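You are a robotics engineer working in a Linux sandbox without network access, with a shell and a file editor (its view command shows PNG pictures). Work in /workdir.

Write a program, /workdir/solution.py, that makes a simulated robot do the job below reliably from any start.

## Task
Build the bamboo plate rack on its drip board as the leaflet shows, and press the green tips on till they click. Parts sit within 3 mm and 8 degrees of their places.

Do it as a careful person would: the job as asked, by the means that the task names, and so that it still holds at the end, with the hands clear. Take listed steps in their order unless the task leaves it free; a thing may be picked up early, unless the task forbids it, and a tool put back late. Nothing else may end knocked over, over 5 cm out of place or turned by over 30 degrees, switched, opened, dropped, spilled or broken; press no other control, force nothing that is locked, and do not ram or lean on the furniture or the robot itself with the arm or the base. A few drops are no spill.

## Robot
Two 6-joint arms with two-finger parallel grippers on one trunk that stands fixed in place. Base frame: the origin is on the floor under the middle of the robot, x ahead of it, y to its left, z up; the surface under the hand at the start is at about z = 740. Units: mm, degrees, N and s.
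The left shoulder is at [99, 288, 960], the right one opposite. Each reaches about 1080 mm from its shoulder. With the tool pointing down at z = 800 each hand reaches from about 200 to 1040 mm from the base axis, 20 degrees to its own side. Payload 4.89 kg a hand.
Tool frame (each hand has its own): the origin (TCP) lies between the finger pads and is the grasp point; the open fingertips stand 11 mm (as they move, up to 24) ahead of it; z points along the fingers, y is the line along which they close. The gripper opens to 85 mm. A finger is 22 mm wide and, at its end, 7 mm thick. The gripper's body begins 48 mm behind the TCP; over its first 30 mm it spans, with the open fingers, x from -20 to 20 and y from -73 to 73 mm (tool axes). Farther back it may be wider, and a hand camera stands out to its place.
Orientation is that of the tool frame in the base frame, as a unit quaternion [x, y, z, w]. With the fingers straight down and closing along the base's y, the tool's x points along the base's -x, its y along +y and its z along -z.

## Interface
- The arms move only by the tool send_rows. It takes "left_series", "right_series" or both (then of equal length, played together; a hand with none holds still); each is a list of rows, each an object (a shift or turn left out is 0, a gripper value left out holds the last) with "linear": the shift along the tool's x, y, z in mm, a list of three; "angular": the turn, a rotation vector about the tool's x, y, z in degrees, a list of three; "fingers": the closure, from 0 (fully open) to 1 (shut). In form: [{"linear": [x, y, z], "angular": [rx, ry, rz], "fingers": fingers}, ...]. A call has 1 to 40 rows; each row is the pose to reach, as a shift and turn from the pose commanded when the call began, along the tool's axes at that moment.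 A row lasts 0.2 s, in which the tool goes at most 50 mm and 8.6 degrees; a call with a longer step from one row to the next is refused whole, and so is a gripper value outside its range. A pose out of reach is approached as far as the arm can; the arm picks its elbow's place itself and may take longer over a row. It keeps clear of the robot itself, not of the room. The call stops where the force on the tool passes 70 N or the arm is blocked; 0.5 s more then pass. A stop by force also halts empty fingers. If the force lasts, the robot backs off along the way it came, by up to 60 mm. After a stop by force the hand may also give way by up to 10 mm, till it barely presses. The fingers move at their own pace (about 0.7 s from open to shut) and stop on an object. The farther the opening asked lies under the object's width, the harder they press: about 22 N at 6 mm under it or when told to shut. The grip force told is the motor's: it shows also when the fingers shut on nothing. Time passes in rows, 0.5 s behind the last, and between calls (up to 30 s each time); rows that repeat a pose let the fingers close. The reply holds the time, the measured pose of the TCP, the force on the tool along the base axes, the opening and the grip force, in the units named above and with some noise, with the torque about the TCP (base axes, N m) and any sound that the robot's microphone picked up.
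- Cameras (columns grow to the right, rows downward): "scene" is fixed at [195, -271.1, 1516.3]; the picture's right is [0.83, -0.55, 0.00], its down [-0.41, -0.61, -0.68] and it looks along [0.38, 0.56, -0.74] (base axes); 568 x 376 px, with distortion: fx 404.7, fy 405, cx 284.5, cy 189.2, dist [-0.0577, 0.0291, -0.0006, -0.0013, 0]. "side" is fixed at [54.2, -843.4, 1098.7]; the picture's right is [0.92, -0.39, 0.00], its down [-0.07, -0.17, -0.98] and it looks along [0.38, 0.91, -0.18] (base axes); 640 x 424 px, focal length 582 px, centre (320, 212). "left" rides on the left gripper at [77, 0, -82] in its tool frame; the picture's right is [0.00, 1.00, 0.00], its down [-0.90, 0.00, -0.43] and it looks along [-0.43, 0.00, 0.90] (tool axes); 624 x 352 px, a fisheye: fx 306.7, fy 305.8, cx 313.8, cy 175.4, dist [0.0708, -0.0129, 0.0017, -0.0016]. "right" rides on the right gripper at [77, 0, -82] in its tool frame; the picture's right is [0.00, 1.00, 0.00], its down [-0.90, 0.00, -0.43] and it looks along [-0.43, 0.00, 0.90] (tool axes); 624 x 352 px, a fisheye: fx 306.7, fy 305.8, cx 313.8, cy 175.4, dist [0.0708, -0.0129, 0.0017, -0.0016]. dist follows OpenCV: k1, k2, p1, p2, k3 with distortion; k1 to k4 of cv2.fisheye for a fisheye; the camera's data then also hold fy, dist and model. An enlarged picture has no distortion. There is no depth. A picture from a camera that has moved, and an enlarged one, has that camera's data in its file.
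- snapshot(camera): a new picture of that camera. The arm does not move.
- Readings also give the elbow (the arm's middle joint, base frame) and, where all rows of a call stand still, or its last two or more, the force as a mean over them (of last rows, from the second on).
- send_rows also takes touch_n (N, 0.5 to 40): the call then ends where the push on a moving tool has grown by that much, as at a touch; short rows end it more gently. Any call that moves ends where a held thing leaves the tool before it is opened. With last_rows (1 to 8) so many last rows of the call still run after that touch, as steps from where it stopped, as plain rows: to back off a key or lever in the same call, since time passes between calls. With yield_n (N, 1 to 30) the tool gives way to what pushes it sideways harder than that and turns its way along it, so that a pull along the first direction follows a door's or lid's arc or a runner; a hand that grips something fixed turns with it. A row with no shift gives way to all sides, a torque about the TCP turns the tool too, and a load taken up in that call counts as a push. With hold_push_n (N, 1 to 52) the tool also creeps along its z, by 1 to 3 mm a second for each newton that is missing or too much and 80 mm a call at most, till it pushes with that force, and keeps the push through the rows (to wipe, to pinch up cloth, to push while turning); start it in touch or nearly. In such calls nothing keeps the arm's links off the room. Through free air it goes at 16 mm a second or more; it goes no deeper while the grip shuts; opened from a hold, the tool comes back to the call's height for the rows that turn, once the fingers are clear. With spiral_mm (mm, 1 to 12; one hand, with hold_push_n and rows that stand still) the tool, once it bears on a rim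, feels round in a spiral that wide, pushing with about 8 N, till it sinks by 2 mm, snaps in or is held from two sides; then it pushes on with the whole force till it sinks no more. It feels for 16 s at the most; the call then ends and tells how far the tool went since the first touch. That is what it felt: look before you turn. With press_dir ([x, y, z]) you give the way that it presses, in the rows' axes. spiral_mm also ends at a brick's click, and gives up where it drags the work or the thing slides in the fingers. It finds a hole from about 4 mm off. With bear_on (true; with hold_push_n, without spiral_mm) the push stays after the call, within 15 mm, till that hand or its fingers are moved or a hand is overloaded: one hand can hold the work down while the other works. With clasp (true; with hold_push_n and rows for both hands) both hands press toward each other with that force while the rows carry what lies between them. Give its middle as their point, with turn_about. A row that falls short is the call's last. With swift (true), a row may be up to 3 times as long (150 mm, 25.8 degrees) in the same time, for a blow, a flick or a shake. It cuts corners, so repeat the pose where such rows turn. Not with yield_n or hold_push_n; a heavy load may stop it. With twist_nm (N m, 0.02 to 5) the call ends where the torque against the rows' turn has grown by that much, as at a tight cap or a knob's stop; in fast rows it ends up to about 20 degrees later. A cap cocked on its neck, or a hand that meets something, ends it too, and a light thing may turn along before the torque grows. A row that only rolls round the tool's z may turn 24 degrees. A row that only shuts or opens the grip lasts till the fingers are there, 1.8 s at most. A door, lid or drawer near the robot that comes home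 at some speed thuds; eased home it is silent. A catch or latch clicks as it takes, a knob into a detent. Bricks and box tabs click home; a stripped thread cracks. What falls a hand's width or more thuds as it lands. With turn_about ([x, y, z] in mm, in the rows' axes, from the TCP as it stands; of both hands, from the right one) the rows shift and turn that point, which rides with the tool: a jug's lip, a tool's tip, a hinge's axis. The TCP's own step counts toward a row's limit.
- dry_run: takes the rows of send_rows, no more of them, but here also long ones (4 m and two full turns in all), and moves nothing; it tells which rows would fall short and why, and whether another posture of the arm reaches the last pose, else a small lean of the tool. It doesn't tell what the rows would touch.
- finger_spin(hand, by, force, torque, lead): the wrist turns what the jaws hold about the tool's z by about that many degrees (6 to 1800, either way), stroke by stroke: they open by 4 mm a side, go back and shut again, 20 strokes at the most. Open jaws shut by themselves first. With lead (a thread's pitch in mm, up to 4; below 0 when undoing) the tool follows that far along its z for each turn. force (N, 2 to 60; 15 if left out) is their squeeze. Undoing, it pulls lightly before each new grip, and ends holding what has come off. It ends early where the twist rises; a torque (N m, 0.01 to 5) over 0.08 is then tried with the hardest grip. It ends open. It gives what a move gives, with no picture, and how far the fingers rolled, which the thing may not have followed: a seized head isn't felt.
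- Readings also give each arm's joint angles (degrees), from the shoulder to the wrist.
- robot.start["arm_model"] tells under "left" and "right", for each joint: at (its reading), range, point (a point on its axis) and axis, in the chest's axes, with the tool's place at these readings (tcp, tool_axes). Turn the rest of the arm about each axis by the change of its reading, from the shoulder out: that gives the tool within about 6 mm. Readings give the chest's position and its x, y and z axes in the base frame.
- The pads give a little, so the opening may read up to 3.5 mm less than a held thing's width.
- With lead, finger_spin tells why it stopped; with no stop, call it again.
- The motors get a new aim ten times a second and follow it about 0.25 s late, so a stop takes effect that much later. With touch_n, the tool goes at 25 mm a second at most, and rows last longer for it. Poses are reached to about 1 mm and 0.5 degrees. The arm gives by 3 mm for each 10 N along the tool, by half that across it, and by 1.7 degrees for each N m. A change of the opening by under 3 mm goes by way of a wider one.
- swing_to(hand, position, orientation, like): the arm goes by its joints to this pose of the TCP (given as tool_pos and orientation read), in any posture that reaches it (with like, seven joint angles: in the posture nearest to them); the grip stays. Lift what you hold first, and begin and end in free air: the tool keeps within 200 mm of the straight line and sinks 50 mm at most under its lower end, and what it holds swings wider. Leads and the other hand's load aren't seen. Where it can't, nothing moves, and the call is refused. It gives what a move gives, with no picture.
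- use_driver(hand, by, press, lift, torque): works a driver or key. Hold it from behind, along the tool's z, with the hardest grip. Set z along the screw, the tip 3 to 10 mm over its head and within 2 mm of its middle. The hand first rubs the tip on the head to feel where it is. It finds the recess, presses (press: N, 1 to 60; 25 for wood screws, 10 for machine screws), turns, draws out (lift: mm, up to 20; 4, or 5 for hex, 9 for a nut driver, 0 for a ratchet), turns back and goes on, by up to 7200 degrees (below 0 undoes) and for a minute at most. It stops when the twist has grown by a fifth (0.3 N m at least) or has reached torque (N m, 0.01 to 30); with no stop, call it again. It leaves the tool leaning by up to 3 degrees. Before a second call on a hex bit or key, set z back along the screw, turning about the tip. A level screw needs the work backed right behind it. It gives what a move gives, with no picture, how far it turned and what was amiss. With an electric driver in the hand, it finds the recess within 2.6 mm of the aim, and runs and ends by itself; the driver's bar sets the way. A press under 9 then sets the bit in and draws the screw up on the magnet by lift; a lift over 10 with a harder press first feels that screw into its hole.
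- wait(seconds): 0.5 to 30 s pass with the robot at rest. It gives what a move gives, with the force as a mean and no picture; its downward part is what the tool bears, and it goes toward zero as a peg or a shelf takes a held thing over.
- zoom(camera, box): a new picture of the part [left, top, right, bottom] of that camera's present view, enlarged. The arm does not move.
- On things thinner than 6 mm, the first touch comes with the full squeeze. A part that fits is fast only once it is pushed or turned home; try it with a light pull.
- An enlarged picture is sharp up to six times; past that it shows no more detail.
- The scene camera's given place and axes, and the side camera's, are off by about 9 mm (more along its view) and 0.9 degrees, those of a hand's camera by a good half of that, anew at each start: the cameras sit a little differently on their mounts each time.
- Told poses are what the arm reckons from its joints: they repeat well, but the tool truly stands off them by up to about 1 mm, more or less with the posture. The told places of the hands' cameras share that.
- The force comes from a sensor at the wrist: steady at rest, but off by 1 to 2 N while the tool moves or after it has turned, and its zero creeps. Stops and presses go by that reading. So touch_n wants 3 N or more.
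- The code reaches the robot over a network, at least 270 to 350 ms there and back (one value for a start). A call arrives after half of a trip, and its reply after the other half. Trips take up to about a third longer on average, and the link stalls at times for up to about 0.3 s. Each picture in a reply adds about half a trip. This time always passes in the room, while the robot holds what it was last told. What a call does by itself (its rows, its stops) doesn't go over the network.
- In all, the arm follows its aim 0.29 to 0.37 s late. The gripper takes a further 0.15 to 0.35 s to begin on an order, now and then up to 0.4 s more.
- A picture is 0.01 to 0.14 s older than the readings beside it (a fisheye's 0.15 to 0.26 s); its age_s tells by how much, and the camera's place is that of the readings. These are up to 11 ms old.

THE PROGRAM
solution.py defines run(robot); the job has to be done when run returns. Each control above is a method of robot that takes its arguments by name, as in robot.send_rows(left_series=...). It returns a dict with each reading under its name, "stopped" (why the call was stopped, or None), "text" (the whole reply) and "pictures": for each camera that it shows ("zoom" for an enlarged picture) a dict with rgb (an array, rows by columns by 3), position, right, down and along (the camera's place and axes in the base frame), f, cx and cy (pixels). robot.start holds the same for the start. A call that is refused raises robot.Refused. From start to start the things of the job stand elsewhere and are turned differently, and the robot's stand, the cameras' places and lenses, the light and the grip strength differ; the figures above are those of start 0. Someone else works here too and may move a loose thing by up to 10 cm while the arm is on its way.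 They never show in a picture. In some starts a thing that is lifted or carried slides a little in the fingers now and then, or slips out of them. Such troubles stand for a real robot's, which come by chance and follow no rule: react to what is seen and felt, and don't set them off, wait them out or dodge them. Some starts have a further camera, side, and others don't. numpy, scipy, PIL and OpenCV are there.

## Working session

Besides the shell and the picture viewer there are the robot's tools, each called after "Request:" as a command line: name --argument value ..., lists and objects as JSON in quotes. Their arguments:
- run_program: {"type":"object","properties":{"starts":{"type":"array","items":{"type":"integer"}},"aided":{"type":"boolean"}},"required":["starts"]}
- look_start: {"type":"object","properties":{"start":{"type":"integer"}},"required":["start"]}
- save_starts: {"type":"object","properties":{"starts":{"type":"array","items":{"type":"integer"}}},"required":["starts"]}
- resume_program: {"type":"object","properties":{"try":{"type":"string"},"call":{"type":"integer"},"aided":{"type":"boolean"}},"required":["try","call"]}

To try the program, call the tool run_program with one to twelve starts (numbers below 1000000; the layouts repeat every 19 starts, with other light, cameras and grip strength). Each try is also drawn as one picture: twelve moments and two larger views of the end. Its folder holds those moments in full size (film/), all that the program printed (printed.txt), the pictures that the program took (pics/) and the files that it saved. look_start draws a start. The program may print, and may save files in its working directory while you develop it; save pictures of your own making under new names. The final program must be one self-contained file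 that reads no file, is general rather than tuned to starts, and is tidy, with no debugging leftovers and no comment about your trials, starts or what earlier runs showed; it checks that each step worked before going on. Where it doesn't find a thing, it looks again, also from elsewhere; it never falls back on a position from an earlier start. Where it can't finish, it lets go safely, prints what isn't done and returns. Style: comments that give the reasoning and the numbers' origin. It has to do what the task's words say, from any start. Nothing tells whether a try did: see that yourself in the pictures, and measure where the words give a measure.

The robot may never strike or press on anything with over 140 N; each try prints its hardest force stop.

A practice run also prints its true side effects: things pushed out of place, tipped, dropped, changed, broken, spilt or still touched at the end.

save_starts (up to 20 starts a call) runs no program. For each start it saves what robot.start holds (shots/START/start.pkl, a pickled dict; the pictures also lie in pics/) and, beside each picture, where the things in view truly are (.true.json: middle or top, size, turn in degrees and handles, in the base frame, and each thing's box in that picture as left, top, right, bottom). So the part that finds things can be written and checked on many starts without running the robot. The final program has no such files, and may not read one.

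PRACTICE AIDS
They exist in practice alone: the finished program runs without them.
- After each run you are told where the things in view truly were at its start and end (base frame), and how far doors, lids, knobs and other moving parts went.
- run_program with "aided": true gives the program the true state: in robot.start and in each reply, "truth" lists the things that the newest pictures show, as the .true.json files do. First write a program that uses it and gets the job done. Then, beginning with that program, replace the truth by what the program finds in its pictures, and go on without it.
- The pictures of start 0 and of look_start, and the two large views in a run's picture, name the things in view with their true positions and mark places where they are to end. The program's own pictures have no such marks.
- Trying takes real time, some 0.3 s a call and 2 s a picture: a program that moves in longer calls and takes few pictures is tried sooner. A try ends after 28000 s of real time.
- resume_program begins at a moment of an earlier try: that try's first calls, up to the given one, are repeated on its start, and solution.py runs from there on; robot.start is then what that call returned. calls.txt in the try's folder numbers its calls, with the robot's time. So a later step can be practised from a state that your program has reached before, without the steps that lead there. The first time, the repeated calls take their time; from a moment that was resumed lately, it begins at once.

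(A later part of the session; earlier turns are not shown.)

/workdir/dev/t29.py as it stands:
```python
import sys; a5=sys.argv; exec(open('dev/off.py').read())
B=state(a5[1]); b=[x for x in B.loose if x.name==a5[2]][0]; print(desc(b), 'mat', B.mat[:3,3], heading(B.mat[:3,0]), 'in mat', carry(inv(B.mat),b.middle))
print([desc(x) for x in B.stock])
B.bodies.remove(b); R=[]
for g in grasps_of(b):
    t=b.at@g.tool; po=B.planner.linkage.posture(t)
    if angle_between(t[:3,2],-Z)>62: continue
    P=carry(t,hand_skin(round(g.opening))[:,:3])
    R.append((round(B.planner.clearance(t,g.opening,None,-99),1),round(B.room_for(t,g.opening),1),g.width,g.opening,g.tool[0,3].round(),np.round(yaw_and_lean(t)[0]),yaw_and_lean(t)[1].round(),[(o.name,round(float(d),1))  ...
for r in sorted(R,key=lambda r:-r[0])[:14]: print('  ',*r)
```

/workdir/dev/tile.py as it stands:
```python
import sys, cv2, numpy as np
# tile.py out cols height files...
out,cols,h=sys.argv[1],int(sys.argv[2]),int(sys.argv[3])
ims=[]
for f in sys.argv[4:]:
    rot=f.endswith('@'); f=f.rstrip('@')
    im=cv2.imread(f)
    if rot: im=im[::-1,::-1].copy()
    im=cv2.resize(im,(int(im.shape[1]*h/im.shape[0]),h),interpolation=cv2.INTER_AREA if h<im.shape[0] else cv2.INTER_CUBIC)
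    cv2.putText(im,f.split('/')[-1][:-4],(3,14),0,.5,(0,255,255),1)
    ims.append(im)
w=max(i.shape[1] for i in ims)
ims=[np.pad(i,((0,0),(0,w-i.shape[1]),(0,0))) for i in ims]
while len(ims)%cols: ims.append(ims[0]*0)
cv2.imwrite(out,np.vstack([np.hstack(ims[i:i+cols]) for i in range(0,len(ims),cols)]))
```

```bash
cd /workdir && export OMP_NUM_THREADS=1 && python3 dev/tile.py /tmp/ends.png 3 300 $(for r in runs/023*; do ls $r/film/11*; done); python3 dev/t29.py runs/023_start2004/dbg/state_17_429.st tip | cut -c1-220; python3 dev/tile.py /tmp/w.png 2 500 $(ls runs/023_start2004/pics/*zoom.png | tail -n 14 | head -2)
```

```text
Traceback (most recent call last):
  File "/workdir/dev/t29.py", line 2, in <module>
    B=state(a5[1]); b=[x for x in B.loose if x.name==a5[2]][0]; print(desc(b), 'mat', B.mat[:3,3], heading(B.mat[:3,0]), 'in mat', carry(inv(B.mat),b.middle))
                      ~~~~~~~~~~~~~~~~~~~~~~~~~~~~~~~~~~~~~^^^
IndexError: list index out of range
```

View /tmp/ends.png

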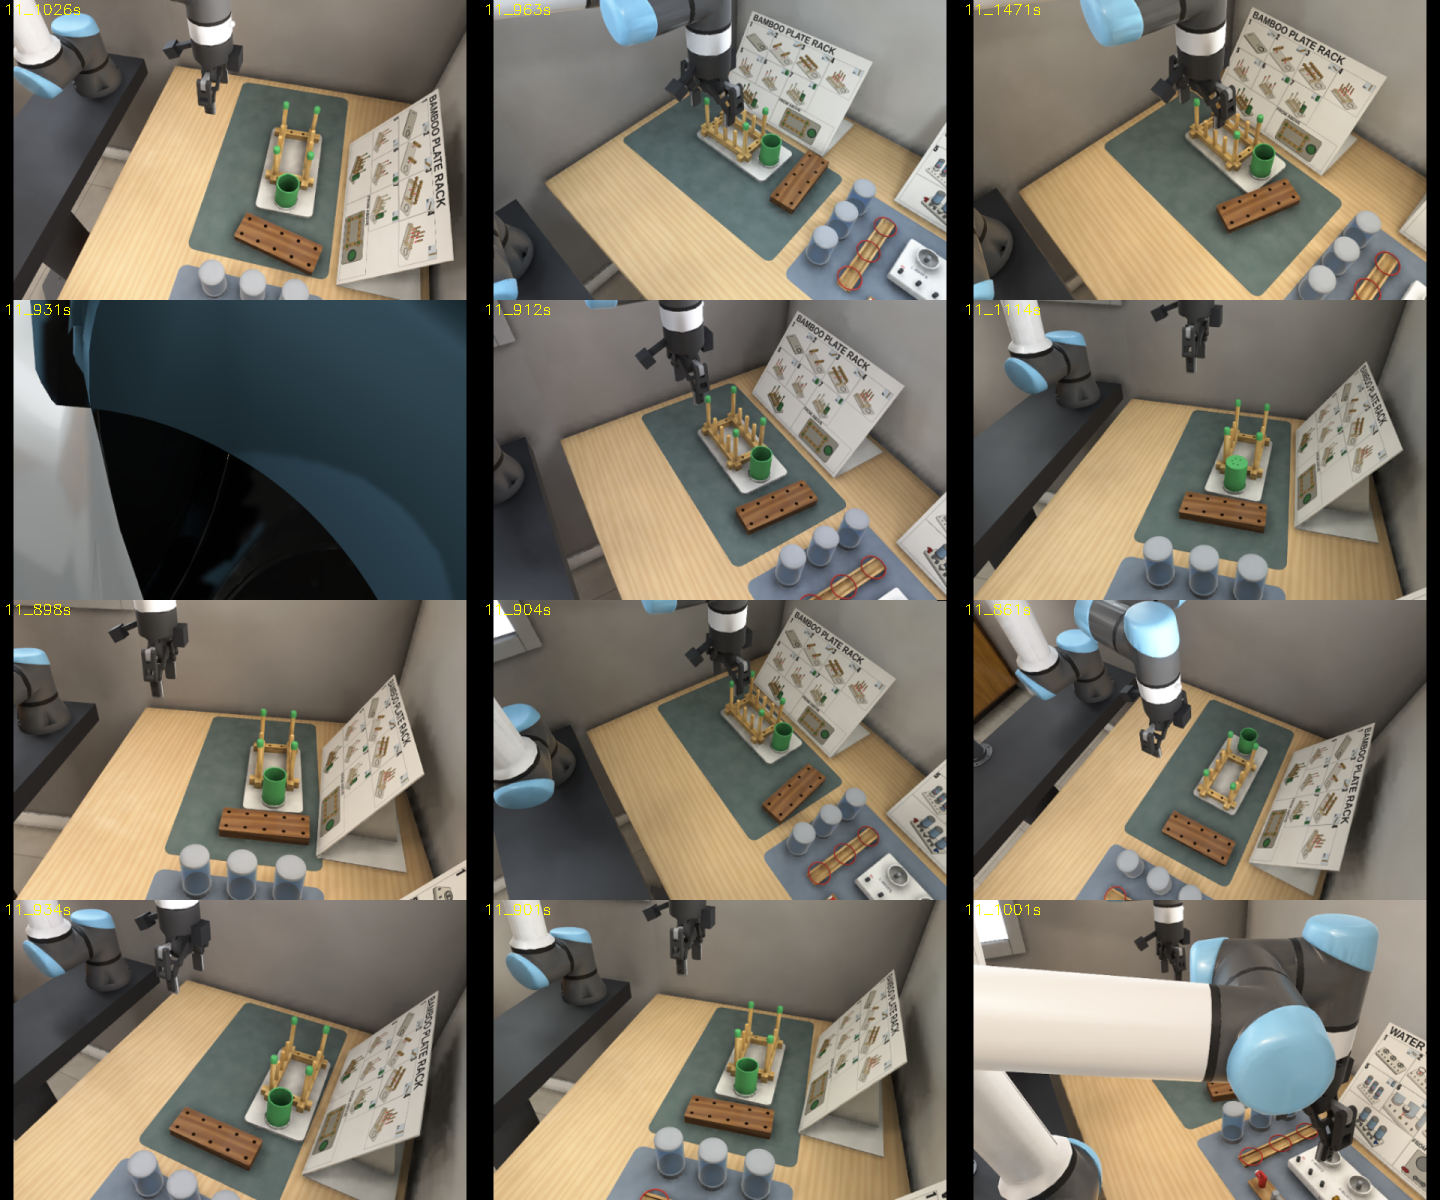

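View /tmp/w.png

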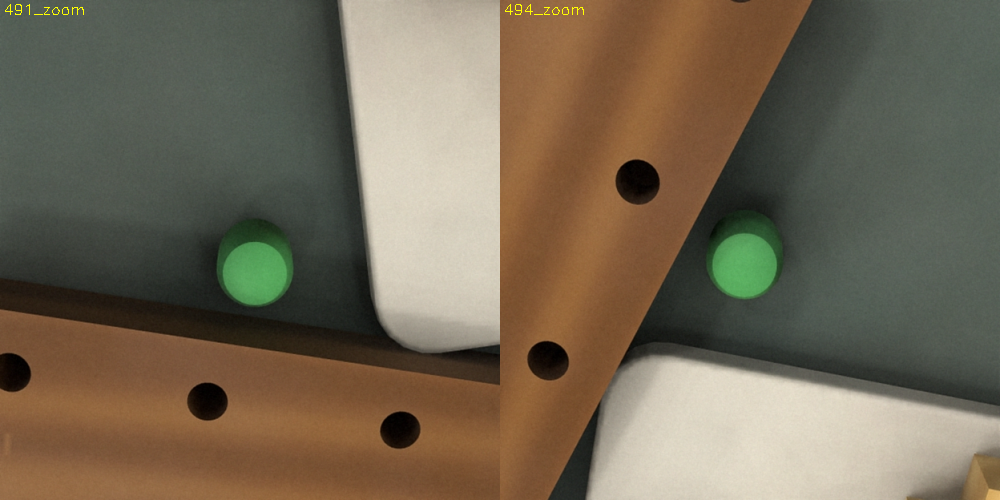

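```bash
cd /workdir && export OMP_NUM_THREADS=1; sed -n '/== spoon pot/,$p' runs/023_start2112/log.txt | cut -c1-170 | head -60; ls runs/023_start2112/pics/*zoom.png | tail -n 13 | tr '\n' ' '; python3 dev/tile.py /tmp/w.png 4 300 $(ls runs/023_start2112/pics/*zoom.png | tail -n 12)
```

```text
== spoon pot call 397 t=943.5
  . plan spoon pot(487.1,404.6,740.0|-0.0 t0.0) w56 cost 3 yaw -75 lean [10.  3.] at [ 0.2 -0.9 71.2] to seat
  . fit v400 spoon pot(486.5,404.5,740.0|-0.0 t0.0) x1 agree 0.82 moved [ 0.11 -0.13  0.  ] [ 0.    0.   -0.02]
  . c402 t957.7 n10 {'touch_n': 5} p [486.3, 404.2, 811.8] y-75.07 F [-0.6, 0.3, 0.6] gap 74.1 
  . c403 t960.1 n1  p [486.3, 404.2, 812.1] y-75.07 F [-0.3, -0.6, 0.5] gap 56.1 
  . c405 t965.3 n25  p [506.7, 364.6, 991.6] y-75.56 F [-0.3, -0.1, -0.2] gap 0.0 stopped in row 10 (left hand): the held thing left the tool; the commanded pose is now t
Trying again: stopped in row 10 (left hand): the held thing left the tool; the commanded pose is now the measured one
== spoon pot call 407 t=968.4
  . hunt ('spoon pot', [array([505.93, 366.17, 961.99])]) call 407
  . examine spoon pot [407.4, 382.1, 755.0] call 419 spoon pot(374.4,369.2,768.4|-67.3 t89.8)
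  . plan spoon pot(374.4,369.2,768.4|-67.3 t89.8) w56 cost 118 yaw -155 lean [ 2. 33.] at [-15.1  -5.2  24.1] to spoon pot(459.6,225.5,740.0|16.0 t0.0)
  . fit v423 spoon pot(374.1,368.9,768.4|-67.2 t89.8) x1 agree 0.55 moved [ 0.33 -0.31 -0.  ] [0.   0.   0.62]
  . fit v423 spoon pot(374.1,368.9,768.0|-62.5 t89.5) x1 agree 0.63 moved [0.14 0.02 0.03] [ 0.07 -0.33 -0.  ]
  . c425 t1037.0 n9 {'touch_n': 5} p [398.1, 373.6, 784.0] y-155.32 F [-0.2, 0.1, -0.6] gap 60.8 
  . c426 t1039.3 n1  p [398.4, 373.8, 783.8] y-155.32 F [0.2, 0.7, -0.5] gap 55.5 
  . c429 t1049.3 n20 {'touch_n': 4} p [447.2, 216.8, 770.6] y-145.06 F [0.5, -0.3, -0.5] gap 55.2 left hand out of reach, approached as far as the arm can: row 16 (row 16
  . c430 t1050.9 n1  p [447.2, 216.7, 770.7] y-145.06 F [0.9, -0.2, -0.4] gap 61.1 
== spoon pot call 431 t=1053.2
  . plan spoon pot(459.6,225.5,740.0|16.0 t0.0) w56 cost 0 yaw -164 lean [ 0. -0.] at [ 0.   0.  69.6] to seat
Trying again: the hand fell short of its goal
== spoon pot call 434 t=1061.4
  . plan spoon pot(459.6,225.5,740.0|16.0 t0.0) w56 cost 0 yaw -164 lean [ 0. -0.] at [ 0.   0.  69.6] to seat
  . fit v437 spoon pot(458.6,225.0,740.0|16.0 t0.0) x1 agree 0.67 moved [-0.3   0.14  0.  ] [0.   0.   0.01]
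  . c439 t1071.6 n11 {'touch_n': 5} p [458.7, 225.6, 808.7] y-163.90 F [0.3, 0.2, 0.7] gap 74.4 
  . c440 t1074.1 n1  p [458.7, 225.6, 808.7] y-163.90 F [-0.1, -0.4, 0.4] gap 55.2 
  . fit v444 spoon pot(644.7,120.9,778.7|71.1 t0.7) x1 agree 0.69 moved [-0.15 -0.14  0.63] [ 0.19 -0.34  0.  ]
  . fit v444 spoon pot(644.6,120.9,778.6|71.1 t0.7) x1 agree 0.69 moved [-0.2  -0.13 -0.33] [ 0.19 -0.38  0.  ]
  . fit v444 spoon pot(644.8,121.5,780.7|71.1 t0.2) x1 agree 0.52 moved [-0.14 -0.15 -0.37] [0.22 0.24 0.  ]
  . fit v444 spoon pot(644.6,120.6,779.2|71.1 t2.2) x1 agree 0.49 moved [ 1.07 -0.18 -0.82] [0.12 0.44 0.  ]
  . fit v444 spoon pot(644.8,121.5,780.7|71.1 t0.2) x1 agree 0.53 moved [ 0.82 -0.14 -0.34] [ 0.22 -0.91  0.  ]
  . fit v444 spoon pot(644.7,121.2,780.5|71.1 t1.3) x1 agree 0.63 moved [ 0.78 -0.34 -0.19] [-0.    1.37 -0.  ]
  . fit v444 spoon pot(645.0,121.7,783.8|71.1 t6.4) x1 agree 0.40 moved [ 0.35 -0.23 -0.23] [ 0.07 -0.25 -0.01]
  . fit v444 spoon pot(644.8,121.4,781.6|71.1 t2.9) x1 agree 0.44 moved [-0.44 -0.15 -0.15] [0.17 0.91 0.  ]
  . fit v444 spoon pot(644.9,121.4,779.1|71.1 t2.4) x1 agree 0.38 moved [ 0.36 -0.03  0.31] [ 0.21 -0.86 -0.01]
  . fit v444 spoon pot(644.8,121.1,782.2|71.1 t7.2) x1 agree 0.34 moved [ 0.51 -0.14 -0.47] [ 0.12  0.1  -0.  ]
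  . fit v444 spoon pot(644.7,120.8,780.8|71.1 t5.0) x1 agree 0.42 moved [ 0.07 -0.12 -0.26] [ 0.17 -0.04  0.01]
  . in hand moved [-0.15 -0.14  0.63] [ 0.19 -0.34  0.  ] foot [-0.48 -0.32  0.62]
  . fit v444 board(661.2,250.7,740.0|-94.0 t0.0) x10 agree 0.81 moved [ 0.05 -0.08  0.  ] [0.   0.   0.13]
  . home [654.25 150.22 820.13] yaw -109.04 seat spoon pot(654.0,149.9,750.8|-94.0 t0.0)
  . c451 t1102.6 n11 {'touch_n': 7} p [654.8, 150.6, 819.7] y-108.96 F [0.6, 0.3, 0.4] gap 55.2 stopped in row 11 (left hand): TOUCH
  . short -0.4
  . c452 t1104.3 n1  p [654.8, 150.6, 819.7] y-108.96 F [0.1, 0.5, -0.1] gap 74.4 
  . fit v455 board(661.6,250.6,740.0|-94.0 t0.0) x10 agree 0.87 moved [ 0.41 -0.1   0.  ] [0.   0.   0.01]
  . fit v455 spoon pot(654.8,150.7,750.8|-94.0 t0.0) x1 agree 0.62 moved [0.07 0.29 0.  ] [0. 0. 0.]
The rack is built.
runs/023_start2112/pics/429_zoom.png runs/023_start2112/pics/432_zoom.png runs/023_start2112/pics/439_zoom.png runs/023_start2112/pics/450_zoom.png runs/023_start2112/pics/453_zoom.png runs/023_start2112/pics/463_zoom.png runs/023_start2112/pics/466_zoom.png runs/023_start2112/pics/469_zoom.png runs/023_start2112/pics/473_zoom.png runs/023_start2112/pics/477_zoom.png runs/023_start2112/pics/492_zoom.png runs/023_start2112/pics/499_zoom.png runs/023_start2112/pics/511_zoom.png 
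```

View /tmp/w.png

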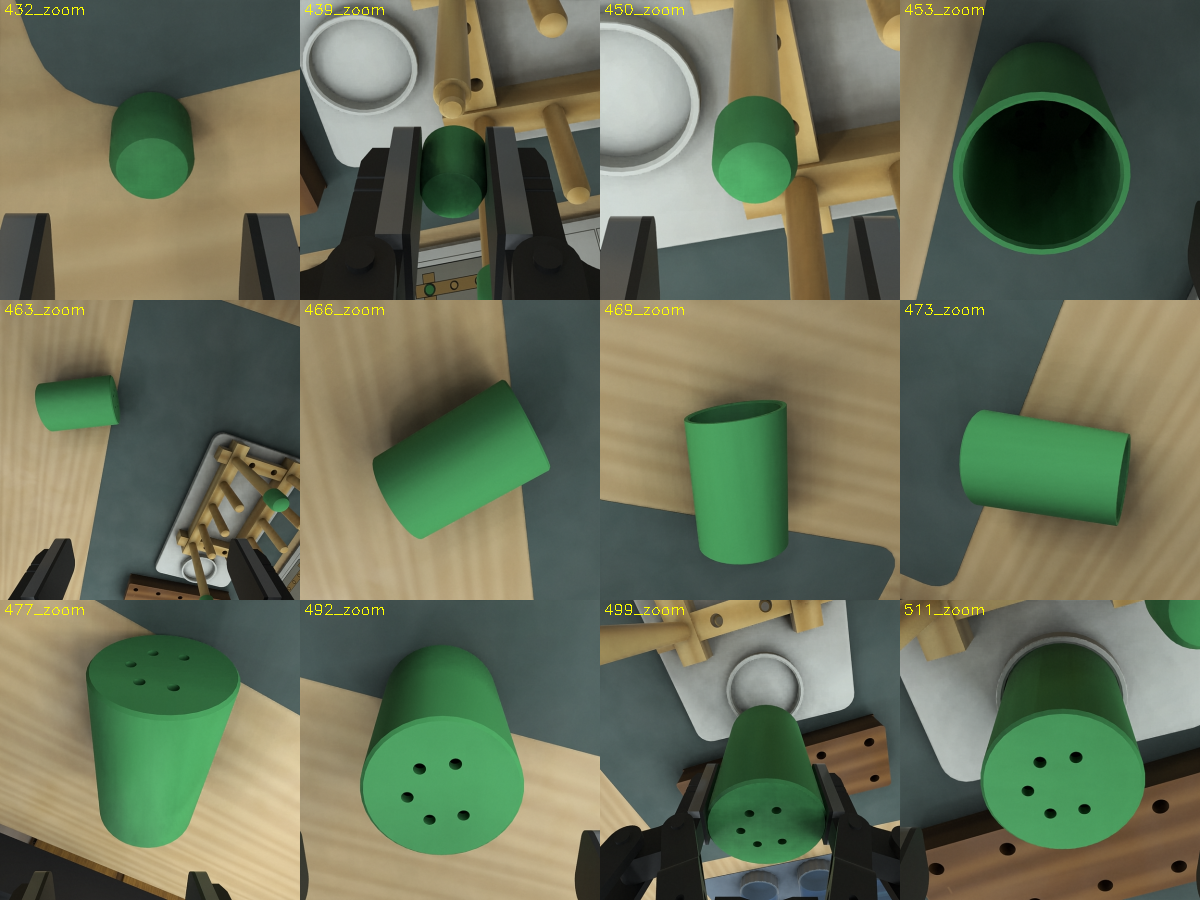

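```bash
cd /workdir && cat src/b_vision.py
```

```text
# ---------------------------------------------------------------- pictures

FAINT_EDGE = 3.0       # grey levels per pixel; the camera's grain stays under this
# The table's red, green and blue in neutral light. All pictures are balanced to show it so.
TABLE_COLOUR = np.array([1.19, 1.0, 0.75])


class View:
    """An enlarged picture of the hand camera (free of distortion) and where it was taken."""

    def __init__(self, picture, gains, tool, gap, mount):
        self.rgb = cv2.GaussianBlur(np.float32(picture['rgb'] * gains), (0, 0), 0.7)
        self.f, self.centre = picture['f'], np.array([picture['cx'], picture['cy']])
        self.tool, self.mount = tool, mount
        self.hand = Body('hand', hand_shape(gap), tool)
        self.fields = {}

    @property
    def camera(self):
        return self.tool @ self.mount

    @property
    def eye(self):
        return self.camera[:3, 3]

    def project(self, points):
        local = (points - self.eye) @ self.camera[:3, :3]
        return self.f * local[..., :2] / np.maximum(local[..., 2:], 1) + self.centre

    def scale(self, point):
        """Pixels per mm at a point."""
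        return self.f / max((point - self.eye) @ self.camera[:3, 2], 1)

    def on_level(self, pixels, z):
        flat = (np.asarray(pixels, float) - self.centre) / self.f
        rays = np.concatenate([flat, np.ones_like(flat[..., :1])], -1) @ self.camera[:3, :3].T
        return self.eye + rays * (z - self.eye[2]) / np.minimum(rays[..., 2:], -1e-3)

    def within(self, pixels, border=3):
        return ((pixels > border) & (pixels < np.array(self.rgb.shape[1::-1]) - 1 - border)).all(-1)

    def shows(self, points, bodies, own=()):
        """Which points are in the picture and hidden neither by the hand nor by a body."""
        return self.within(self.project(points)) & in_sight(points, self.eye,
                                                            [self.hand, *bodies], own)

    def colours(self):
        """Brightness, greenness and warmth (red over blue); the last two ignore the exposure."""
        r, g, b = cv2.split(self.rgb + 4)
        return (r + g + b) / 3, (g - np.maximum(r, b)) / g, np.log(r / b)

    def yellowness(self):
        """A mix of the hues that is 0.14 for bamboo and about 0 for the table, block and mat."""
        r, g, b = cv2.split(np.float32((cv2.GaussianBlur(self.rgb, (0, 0), 1) + 4) / TABLE_COLOUR))
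        return np.log(g / b) - 0.7 * np.log(r / g)

    def edge_field(self, blur):
        """The edges' directions, as doubled angles so that either side may be the brighter one."""
        if blur not in self.fields:
            smooth = cv2.GaussianBlur(self.rgb, (0, 0), blur)
            dx, dy = (cv2.Sobel(smooth, -1, *d) * (blur + 0.7) / 8 for d in ((1, 0), (0, 1)))
            field = np.dstack([(dx * dx - dy * dy).sum(-1), 2 * (dx * dy).sum(-1)])
            self.fields[blur] = field / ((dx * dx + dy * dy).sum(-1)[..., None] + (3 * FAINT_EDGE) ** 2)
        return self.fields[blur]

    def covered_by(self, clouds):
        """A mask of the hulls of some clouds of points."""
        mask = np.zeros(self.rgb.shape[:2], np.float32)
        for points in clouds:
            pixels = np.clip(self.project(points), -9999, 9999).round().astype(np.int32)
            cv2.fillConvexPoly(mask, cv2.convexHull(pixels), 1)
        return cv2.dilate(mask, np.ones((5, 5)))


def in_sight(points, eye, bodies, own=()):
    """Which points can be seen from eye. They may lie on the surface of the bodies in own."""
    length = norm(eye - points, axis=-1)[:, None] - 35      # stop short of the camera's own case
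    steps = np.minimum(np.r_[0.7, 1.5, 3, np.arange(5, 150, 4.0)], length)
    steps = np.c_[steps, np.maximum(length - np.arange(0, 110, 5.0), 5)]
    rays = points[:, None] + steps[..., None] * unit(eye - points)[:, None]
    seen = np.ones(len(points), bool)
    for body in {*bodies, *own}:
        seen &= body.distance(rays, far=1.0).min(1) > (-0.1 if body in own else 0.3)
    return seen


def sample(image, pixels):
    pixels = np.ascontiguousarray(pixels, np.float32)
    return cv2.remap(image, pixels, None, cv2.INTER_LINEAR, borderMode=cv2.BORDER_REPLICATE)


class Outline:
    """The edges of some bodies that a view should show, to be matched to the picture's edges."""

    def __init__(self, view, bodies, others=()):
        lines = np.vstack([body.edges(view.eye) for body in bodies])
        seen = view.shows(lines[:, :3], others, bodies)
        self.view, self.share = view, seen.mean()
        self.points = lines[seen, :3]
        self.pixels = view.project(self.points)
        self.along = unit(view.project(self.points + 0.1 * lines[seen, 3:]) - self.pixels)
        self.across = self.along[:, ::-1] * (1, -1)
        self.usable = len(self.points) >= 14
        self.scale = view.scale(self.points.mean(0)) if self.usable else 1.0

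    def offsets(self, reach):
        """For each point, how far across (px) the picture's edge lies, and how strong it is."""
        steps = span(reach + 1, 0.5)
        line = self.pixels[:, None] + steps[:, None] * self.across[:, None]
        colour = sum(sample(self.view.rgb, line + k * self.along[:, None]) for k in (-1, 0, 1)) / 3
        slope = norm(colour[:, 2:] - colour[:, :-2], axis=-1) / (steps[2] - steps[0])
        slope = cv2.GaussianBlur(slope, (5, 1), 1.0)
        left, mid, right = slope[:, :-2], slope[:, 1:-1], slope[:, 2:]
        steps = steps[2:-2]
        merit = mid * ((mid >= left) & (mid >= right)) * np.exp(-(steps / reach) ** 2)
        best = np.arange(len(merit)), merit.argmax(1)
        bend = np.maximum(2 * mid[best] - left[best] - right[best], 1e-6)
        between = np.clip((right[best] - left[best]) / (2 * bend), -1, 1) * (steps[1] - steps[0])
        return steps[best[1]] + between, mid[best] * (merit[best] > 0)

    def agreement(self):
        """The share of the points that have an edge where they should."""
        if not self.usable:
            return 0.0
        slack = max(0.8, 0.3 * self.scale)
        offset, strength = self.offsets(3 * slack)
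        return float(np.mean((abs(offset) < slack) & (strength > FAINT_EDGE)))

    def merits(self, moves, step):
        """For many rigid moves, about step mm apart, how well each lays the outline on edges."""
        field = self.view.edge_field(max(0.6, round(step * self.scale) / 2))
        nx, ny = self.across.T
        wanted = np.c_[nx * nx - ny * ny, 2 * nx * ny]
        merits = []
        for batch in np.array_split(moves, len(moves) // 1000 + 1):
            match = (sample(field, self.view.project(carry_all(batch, self.points))) * wanted).sum(-1)
            merits.append((np.maximum(match, 0) ** 2).mean(1))
        return np.concatenate(merits)


def move_bodies(bodies, move):
    for body in bodies:
        body.at = move @ body.at


def moves_of(frame, values):
    """Rigid moves, from rows of three shifts along and three turns about the axes of frame."""
    moves = np.tile(np.eye(4), (len(values), 1, 1))
    moves[:, :3, 3] = values[:, :3]
    moves[:, :3, :3] = Rotation.from_rotvec(values[:, 3:], degrees=True).as_matrix()
    return frame @ moves @ inv(frame)


def grid_of_moves(frame, *ranges):
    return moves_of(frame, np.array(list(itertools.product(*ranges)), float))


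def millimetre_moves(shape):
    """Three shifts, and three turns about its middle, each of which moves a shape's rim by 1 mm."""
    half = np.ptp(shape.bounds, axis=0) / 2
    return np.r_[1, 1, 1, [np.degrees(1 / norm(np.delete(half, k))) for k in range(3)]]


def outlines(views, bodies, others):
    return [outline for outline in (Outline(view, bodies, others) for view in views) if outline.usable]


def search(views, bodies, others, moves, step):
    """Moves the bodies by the best of the given moves."""
    merits = [outline.merits(moves, step) for outline in outlines(views, bodies, others)]
    if merits:
        move_bodies(bodies, moves[sum(merits).argmax()])


def fit(views, bodies, others, frame, play, reach=2.0):
    """Moves the bodies, as one, until their edges lie on the pictures'; gives the agreement.

    play tells how far they may be off: three shifts along and three turns about frame's axes.
    """
    play, total = np.array(play, float), np.zeros(6)
    for narrowing in (1, 0.7, 0.4, 0.25, 0.2):
        rows = []
        for outline in outlines(views, bodies, others):
            window = max(2.0, reach * narrowing * outline.scale)
            local = carry(inv(frame), outline.points)
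            slopes = [((outline.view.project(carry(frame @ pose(d[:3], d[3:]), local)) - outline.pixels)
                       * outline.across).sum(1) * 100 for d in np.diag(play) / 100]
            # Neighbouring points share their errors, so a view counts as 15 measurements at
            # most, each good to 0.4 px or, as the shapes are no truer, 0.1 mm.
            trust = min(15 / len(local), 0.25) / max(0.4, 0.1 * outline.scale) ** 2
            rows.append(np.column_stack(np.broadcast_arrays(*outline.offsets(window), window, trust, *slopes)))
        if not rows:
            return 0.0
        rows = np.vstack(rows)
        (offset, strength, window, trust), slopes, step = rows.T[:4], rows[:, 4:], np.zeros(6)
        for tolerance in (1, 0.6, 0.4, 0.3):
            miss = (offset - slopes @ step) / (tolerance * window)
            weight = trust * np.minimum(strength / (4 * FAINT_EDGE), 1) ** 2 / (1 + miss ** 2) ** 2
            step = np.linalg.solve(slopes.T * weight @ slopes + np.eye(6),
                                   slopes.T * weight @ offset - total)
        total += step
        move_bodies(bodies, frame @ pose((step * play)[:3], (step * play)[3:]) @ inv(frame))
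    return float(np.mean([outline.agreement() for outline in outlines(views, bodies, others)] or 0))


def fit_on_table(view, bodies, others, reach=2.0, roam=0.0, twist=0.0):
    """Fits things that can only slide and turn flat, after a search of roam mm and twist degrees."""
    def frame():
        return pose(np.mean([body.middle for body in bodies], axis=0))

    while roam > reach:
        step = np.clip(roam / 10, 0.7, 5)
        moves = grid_of_moves(frame(), span(roam, step), span(roam, step), [0], [0], [0],
                              span(twist, min(step, 3)))
        search([view], bodies, others, moves, step)
        roam, twist = step, min(twist, 3)
    return fit([view], bodies, others, frame(), (5, 5, 0, 0, 0, 3), reach)


def fit_in_fingers(view, body, others):
    """Fits a held part, which can slide and turn in the plane of the pads; False if it cannot."""
    pads, given = view.tool @ shift(z=12), body.at
    ends = carry(given, body.shape.bounds)
    lever = np.degrees(1 / norm(carry(inv(pads), ends)[:, ::2], axis=1).max())     # degrees for 1 mm
    as_given = outlines([view], [body], others)
    first = fit([view], [body], others, pads, (0.7, 0.3, 1, 0.3, 0.5, 0.3), 1.2)
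    # Mostly it has not slid, so another pose has to fit clearly better to be believed, and better
    # than the 0.6 that a wrong one reaches by sharing the part's sides and one end.
    wanted, found = max(first + 0.1, 0.65), first > 0.45
    if wanted > 1 or not as_given:
        return found
    moves = grid_of_moves(pads, span(14, 1), [0], range(-13, 27), [0], span(34, 1.3 * lever), [0])
    merits = as_given[0].merits(moves, 0.8) * view.within(view.project((moves @ given)[:, :3, 3]), 20)
    pixels = view.project(carry_all(moves, ends))
    for _ in range(10):
        k = merits.argmax()
        merits[norm(pixels - pixels[k], axis=-1).max(1) < 2 * view.scale(body.middle)] = 0
        slid = part(body.name, moves[k] @ given)
        merit = fit([view], [slid], others, pads, (2, 0.3, 2, 0.3, 2, 0.3), 1.2)
        # Seen end-on, a peg's outline is so small that it fits anywhere.
        end_on = body.name in TENON and angle_between(slid.at[:3, 2], view.eye - slid.middle) < 12
        if merit > wanted and not end_on:
            body.at, wanted, found = slid.at, merit, True
    return found


# ---------------------------------------------------------------- finding things

def find_slab(view, mask, table, size, headings, allowed, open_end=False):
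    """The pose of the slab whose top the mask fills best while leaving a band round it empty,
    and the contrast of the two (1 at best). With open_end, mask may go on past its +x side."""
    cell, half, band = 3.0, 220, 4
    middle = view.on_level(np.array(view.rgb.shape[1::-1]) / 2, table + size[2])
    cells = np.arange(-half, half + 1) * cell
    flat = np.stack(np.meshgrid(cells, cells, [0.0], indexing='ij'), -1)[:, :, 0]
    rows, columns = (2 * round(side / cell / 2 - 0.5) + 1 for side in size[:2])
    outer = (columns + 2 * band, rows + (1 if open_end else 2) * band)
    best = (None, -1.0)
    for angle in headings:
        points = carry(pose(middle, angle * Z), flat)
        pixels = view.project(points)
        top = sample(mask.astype(np.float32), pixels) * view.within(pixels).astype(np.float32)
        inside = cv2.boxFilter(top, -1, (columns, rows), normalize=False)
        around = cv2.boxFilter(top, -1, outer, normalize=False,
                               anchor=(columns // 2 + band, rows // 2 + band)) - inside
        contrast = inside / (rows * columns) - around / (outer[0] * outer[1] - rows * columns)
        contrast[~allowed(points)] = -1
        peak = np.unravel_index(contrast.argmax(), contrast.shape)
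        if contrast[peak] > best[1]:
            best = pose(points[peak] - size[2] * Z, angle * Z), float(contrast[peak])
    return best


def surfaces(view):
    """Masks of the bare table, the dark mat, white things and the dark wood of the peg block.

    The pale wooden table fills much of any wide view, so it is the yardstick. In any light, the
    mat is 0.55 times as bright and 0.42 less warm; the board 1.15 and -0.37; the block 0.45 and 0.29.
    """
    bright, _, warm = view.colours()
    table = (warm > np.percentile(warm, 85) - 0.1) & (bright > np.percentile(bright, 50))
    bright, warm = bright / np.median(bright[table]), warm - np.median(warm[table])
    return {'table': (warm > -0.19) & (bright > 0.3),
            'mat': (abs(warm + 0.42) < 0.16) & (bright > 0.3) & (bright < 0.78),
            'white': (abs(warm + 0.37) < 0.16) & (bright > 0.72),
            'block': (warm > 0.15) & (bright < 0.65)}


def find_holes(view, z):
    """The middles of dark round spots, 8.4 mm wide, in wood at about height z."""
    red = view.rgb[..., 0] + 4
    width = int(13 * view.f / (view.eye[2] - z)) | 1
    around = cv2.morphologyEx(red, cv2.MORPH_CLOSE, np.ones((width, width), np.uint8))
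    warm = view.colours()[2]
    holes = []
    for darkness in (0.55, 0.7, 0.4):
        contours = cv2.findContours((red < darkness * around).astype(np.uint8), cv2.RETR_LIST,
                                    cv2.CHAIN_APPROX_NONE)[0]
        for contour in contours:
            if not 8 <= len(contour) <= 4 * width:
                continue
            rim = view.on_level(contour[:, 0], z)
            middle = rim.mean(0)
            radii = norm(rim - middle, axis=1)
            wood = sample(warm, view.project(circle(middle, 6.5)[None, :, :3]))
            if (2.6 < radii.mean() < 5 and radii.std() < 0.8 and np.median(wood) > 0.3
                    and all(norm(middle - hole) > 5 for hole in holes)):
                holes.append(middle)
    return holes


def find_beams(view, table):
    """Cross bars and rails that stand as they will in the rack, told by their rows of holes."""
    holes = np.array(find_holes(view, table + 21)).reshape(-1, 3)
    found = []
    for name, pattern in HOLES.items():
        for a, b in itertools.combinations(holes, 2):
            # The second hole from each end: these lie in the top face of either part.
            if abs(norm(b - a) + 2 * pattern[1, 0]) > 3:
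                continue
            at = pose((*(a + b)[:2] / 2, table), heading(b - a) * Z)
            expected = view.on_level(view.project(carry(at, pattern)), table + 21)
            met = norm(expected[:, None] - holes, axis=-1).min(1) < 3
            body = part(name, at)
            # A hole on a notch's floor may be hidden; a rail needs all five to be told from a shifted one.
            if (met.sum() >= (5 if name == 'long rail' else 3)
                    and all(other.distance(body.middle[None])[0] > 3 for other in found)
                    and fit([view], [part(name, at)], [], at, (5, 5, 5, 0, 1, 3)) > 0.6):
                fit_on_table(view, [body], [])
                found.append(body)
    return found


def hole_pixels(view, beam):
    """Where the middle of each hole of a beam shows, measured singly; nan for a hidden one."""
    pixels = []
    for middle in HOLES[beam.name]:
        hole = Body('hole', HOLE, beam.at @ pose(middle))
        clear = fit([view], [hole], [], hole.at, (2, 2, 0, 0, 0, 0), 1.5) > 0.7
        pixels.append(view.project(hole.at[:3, 3]) if clear else (np.nan, np.nan))
    return np.array(pixels)


def green_patches(view):
    """Outlines of the patches of the kit's strong green (0.45; the mat has about 0.06)."""
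    mask = cv2.morphologyEx(np.uint8(view.colours()[1] > 0.22), cv2.MORPH_OPEN, np.ones((3, 3)))
    for contour in cv2.findContours(mask, cv2.RETR_EXTERNAL, cv2.CHAIN_APPROX_NONE)[0]:
        if view.within(contour[:, 0], 1).all():
            yield cv2.convexHull(contour)[:, 0].astype(np.float32)


def silhouette(view, body):
    rims = np.vstack([circle(z * Z, r)[:, :3] for z, r in zip(body.shape.z, body.shape.r)])
    return cv2.convexHull(view.project(carry(body.at, rims)).astype(np.float32))[:, 0]


def centroid(polygon):
    m = cv2.moments(polygon)
    return np.array([m['m10'], m['m01']]) / max(m['m00'], 1e-6)


def find_green(view, table):
    """Tips and the pot: green patches that have their size and outline."""
    found = []
    for patch in green_patches(view):
        for name in ('tip', 'spoon pot'):
            half = SHAPES[name].z[-1] / 2
            spot = view.on_level(centroid(patch), table + half)
            body = part(name, pose(spot - half * Z))
            body.at[:3, 3] += spot - view.on_level(centroid(silhouette(view, body)), table + half)
            model = silhouette(view, body)
            shared = cv2.intersectConvexConvex(patch, model)[0]
            if shared > 0.7 * max(cv2.contourArea(patch), cv2.contourArea(model)):
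                if fit_on_table(view, [body], [], reach=half / 4) > 0.5:
                    found.append(body)
    return found


# ---------------------------------------------------------------- finding a fallen part

class Traces:
    """What a view tells of a missing part, pixel by pixel: 1 where its colour shows and nothing
    known accounts for that, -1 where another colour shows and nothing known can hide it."""

    def __init__(self, view, name, known):
        bright, green, _ = view.colours()
        if name in WOODEN:
            like = (view.yellowness() - 0.025) / 0.07 * (green < 0) * (bright > 30)
        else:
            like = (green - 0.14) / 0.12
        like = np.clip(like, 0, 1)
        parts = [body for body in known if body.name in SHAPES]
        alike = [body for body in known if body.name == 'leaflet'
                 or body in parts and (body.name in WOODEN) == (name in WOODEN)]
        skin = view.hand.shape.skin()
        fingers = [carry(view.tool, skin[(skin[:, 2] > -47) & (side * skin[:, 1] > 0)]) for side in (-1, 1)]
        self.view, self.name = view, name
        self.map = np.float32(like * (1 - view.covered_by(body.skin for body in alike))
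                              - (1 - like) * (1 - view.covered_by(fingers + [body.skin for body in parts])))
        self.map[[0, -1]] = self.map[:, [0, -1]] = -0.2      # stands for all outside the picture
        # The picture with all else blacked out has no shadows or other edges to mislead a search.
        self.cutout = copy.copy(view)
        self.cutout.rgb, self.cutout.fields = view.rgb * np.float32(like ** 2)[..., None], {}

    def at(self, points):
        pixels = self.view.project(points)
        return np.vstack([sample(self.map, rows) for rows in np.array_split(pixels, len(pixels) // 9999 + 1)])

    def spots(self, level):
        """The middles of the patches that are no mere slivers, the largest first."""
        scale = self.view.f / (self.view.eye[2] - level)
        thin, wide = (cv2.getStructuringElement(cv2.MORPH_ELLIPSE, (int(mm * scale) | 1,) * 2) for mm in (4, 24))
        mask = cv2.morphologyEx(np.uint8(self.map > 0.3), cv2.MORPH_OPEN, thin)
        count, labels = cv2.connectedComponents(cv2.dilate(mask, wide))
        patches = [np.argwhere((labels == k) & (mask > 0))[:, ::-1] for k in range(1, count)]
        sides = np.sort(np.ptp(SHAPES[self.name].bounds, axis=0))
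        return [self.view.on_level(patch.mean(0), level) for patch in sorted(patches, key=len, reverse=True)
                if len(patch) > 0.15 * sides[1] * sides[2] * scale ** 2]


def support(traces, points, poses):
    """For each pose of a part's points, how well they lie on its traces: from -1 to 1."""
    return np.mean([each.at(carry_all(poses, points)).mean(1) for each in traces], axis=0)


def rough_frames(traces, spot, table, known):
    """Poses of a part's middle that lie along its traces, one for each way round it may be."""
    name, random = traces[0].name, np.random.default_rng(0)
    half = np.sort(np.ptp(SHAPES[name].bounds, axis=0))[::-1] / 2
    # Of points strewn all round the spot, those are kept that some view has a trace of, that no
    # view denies and that lie in nothing else.
    cloud = random.uniform((-1, -1, 0), 1, (500, 500, 3)) * (half[0] + 50, half[0] + 50, 170)
    cloud += (*spot[:2], table)
    signs = np.array([each.at(cloud) for each in traces])
    cloud = cloud[(signs.min(0) > -0.3) & (signs.sum(0) > 0.9)]
    cloud = cloud[np.min([body.distance(cloud) for body in known], axis=0) > 0]
    if len(cloud) < 10:
        return []
    weights = sum(each.at(cloud[:, None])[:, 0] for each in traces) ** 4
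    cloud = random.choice(cloud, 300, p=weights / weights.sum())
    core = random.uniform(-1, 1, (150, 3)) * half * (1, 0.7, 0.7)

    def best_of(frames):
        """The part has to lie on the traces, and to take in as many of the points as it can."""
        inside = (abs(carry_all(inv(frames), cloud)) < half + 2).all(-1).mean(1)
        return frames[np.argmax(support(traces, core, frames) + inside)]

    rough = best_of(np.array([
        pose(a + random.uniform(0, half[0]) * unit(b - a), heading(b - a) * Z)
        @ spin(Y, angle_between(b - a, Z) - 90) for a, b in random.choice(cloud, (3000, 2))]))
    for mm in (4, 2, 1):
        trials = random.normal(size=(600, 6)) * mm * (2, 1, 1, 0, 57 / half[0], 57 / half[0])
        rough = best_of(moves_of(rough, trials) @ rough)
    if name in HOLES:
        return [rough @ spin(X, roll) for roll in range(0, 360, 45)]
    # A tip or the pot is too stubby for its axis to be sure.
    turns = [] if name in TENON else [(0, 0), (0, 180), *((yaw, 90) for yaw in range(0, 360, 30))]
    return ([rough @ spin(Y, 90), rough @ spin(Y, -90)]
            + [pose(rough[:3, 3], yaw * Z) @ spin(Y, tilt) for yaw, tilt in turns])


def recognise(traces, spot, table, known):
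    """The part near the spot, in the pose that fits several views best; None if none fits well."""
    views, cutouts = zip(*((each.view, each.cutout) for each in traces))
    name = traces[0].name
    shape = OUTLINED[name]
    centre, half = pose(np.mean(shape.bounds, axis=0)), np.ptp(shape.bounds, axis=0) / 2
    unit_move = millimetre_moves(shape)
    # Lengthwise, a rough pose may be off much farther than in any other way.
    lengthwise = np.outer(span(8, 0.3), np.eye(6)[half.argmax()])
    scatter = np.vstack([lengthwise, np.random.default_rng(0).normal(size=(1000, 6)) * unit_move])
    skin = shape.skin(half.min() / 1.5)
    best, most = None, 0.0
    for frame in rough_frames(traces, spot, table, known):
        body = Body(name, shape, frame @ inv(centre))
        for step, trials, pictures in ((2, 2 * scatter, cutouts), (1.2, 1.2 * scatter, cutouts),
                                       (0.7, 2.5 * lengthwise, views)):
            moves = moves_of(body.at @ centre, trials)
            edges = sum(outline.merits(moves, step) for outline in outlines(pictures, [body], known))
            merits = support(traces, skin, moves @ body.at) + edges / len(views)
            body.at = moves[merits.argmax()] @ body.at
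            play = unit_move / 2 if pictures is views else 3 * unit_move
            fit(pictures, [body], known, body.at @ centre, play, 2 * step)
        colour = support(traces, skin, body.at[None])[0]
        if colour < 0.15 or any(other.distance(body.middle[None])[0] < 1
                                for other in known if other.name != 'ring'):
            continue
        # The arm is off by up to 1 mm, differently in each view, so each view judges by itself.
        counts = np.array([len(Outline(view, [body], known).points) + 1 for view in views])
        agreement = np.average([fit([view], [copy.copy(body)], known, body.at @ centre, play, 1.2)
                                for view in views], weights=counts)
        # Each edge point that is met counts for a pose and each one missed against it: the pot's
        # mouth and a tip's hole tell which way up they are.
        merit = 2 * colour + (agreement - 0.5) * counts.sum() / 300
        if agreement > 0.55 and merit > most:
            best, most = body, merit
    return best and part(name, shift(z=np.clip(table - best.skin[:, 2].min(), 0, 1)) @ best.at)
```

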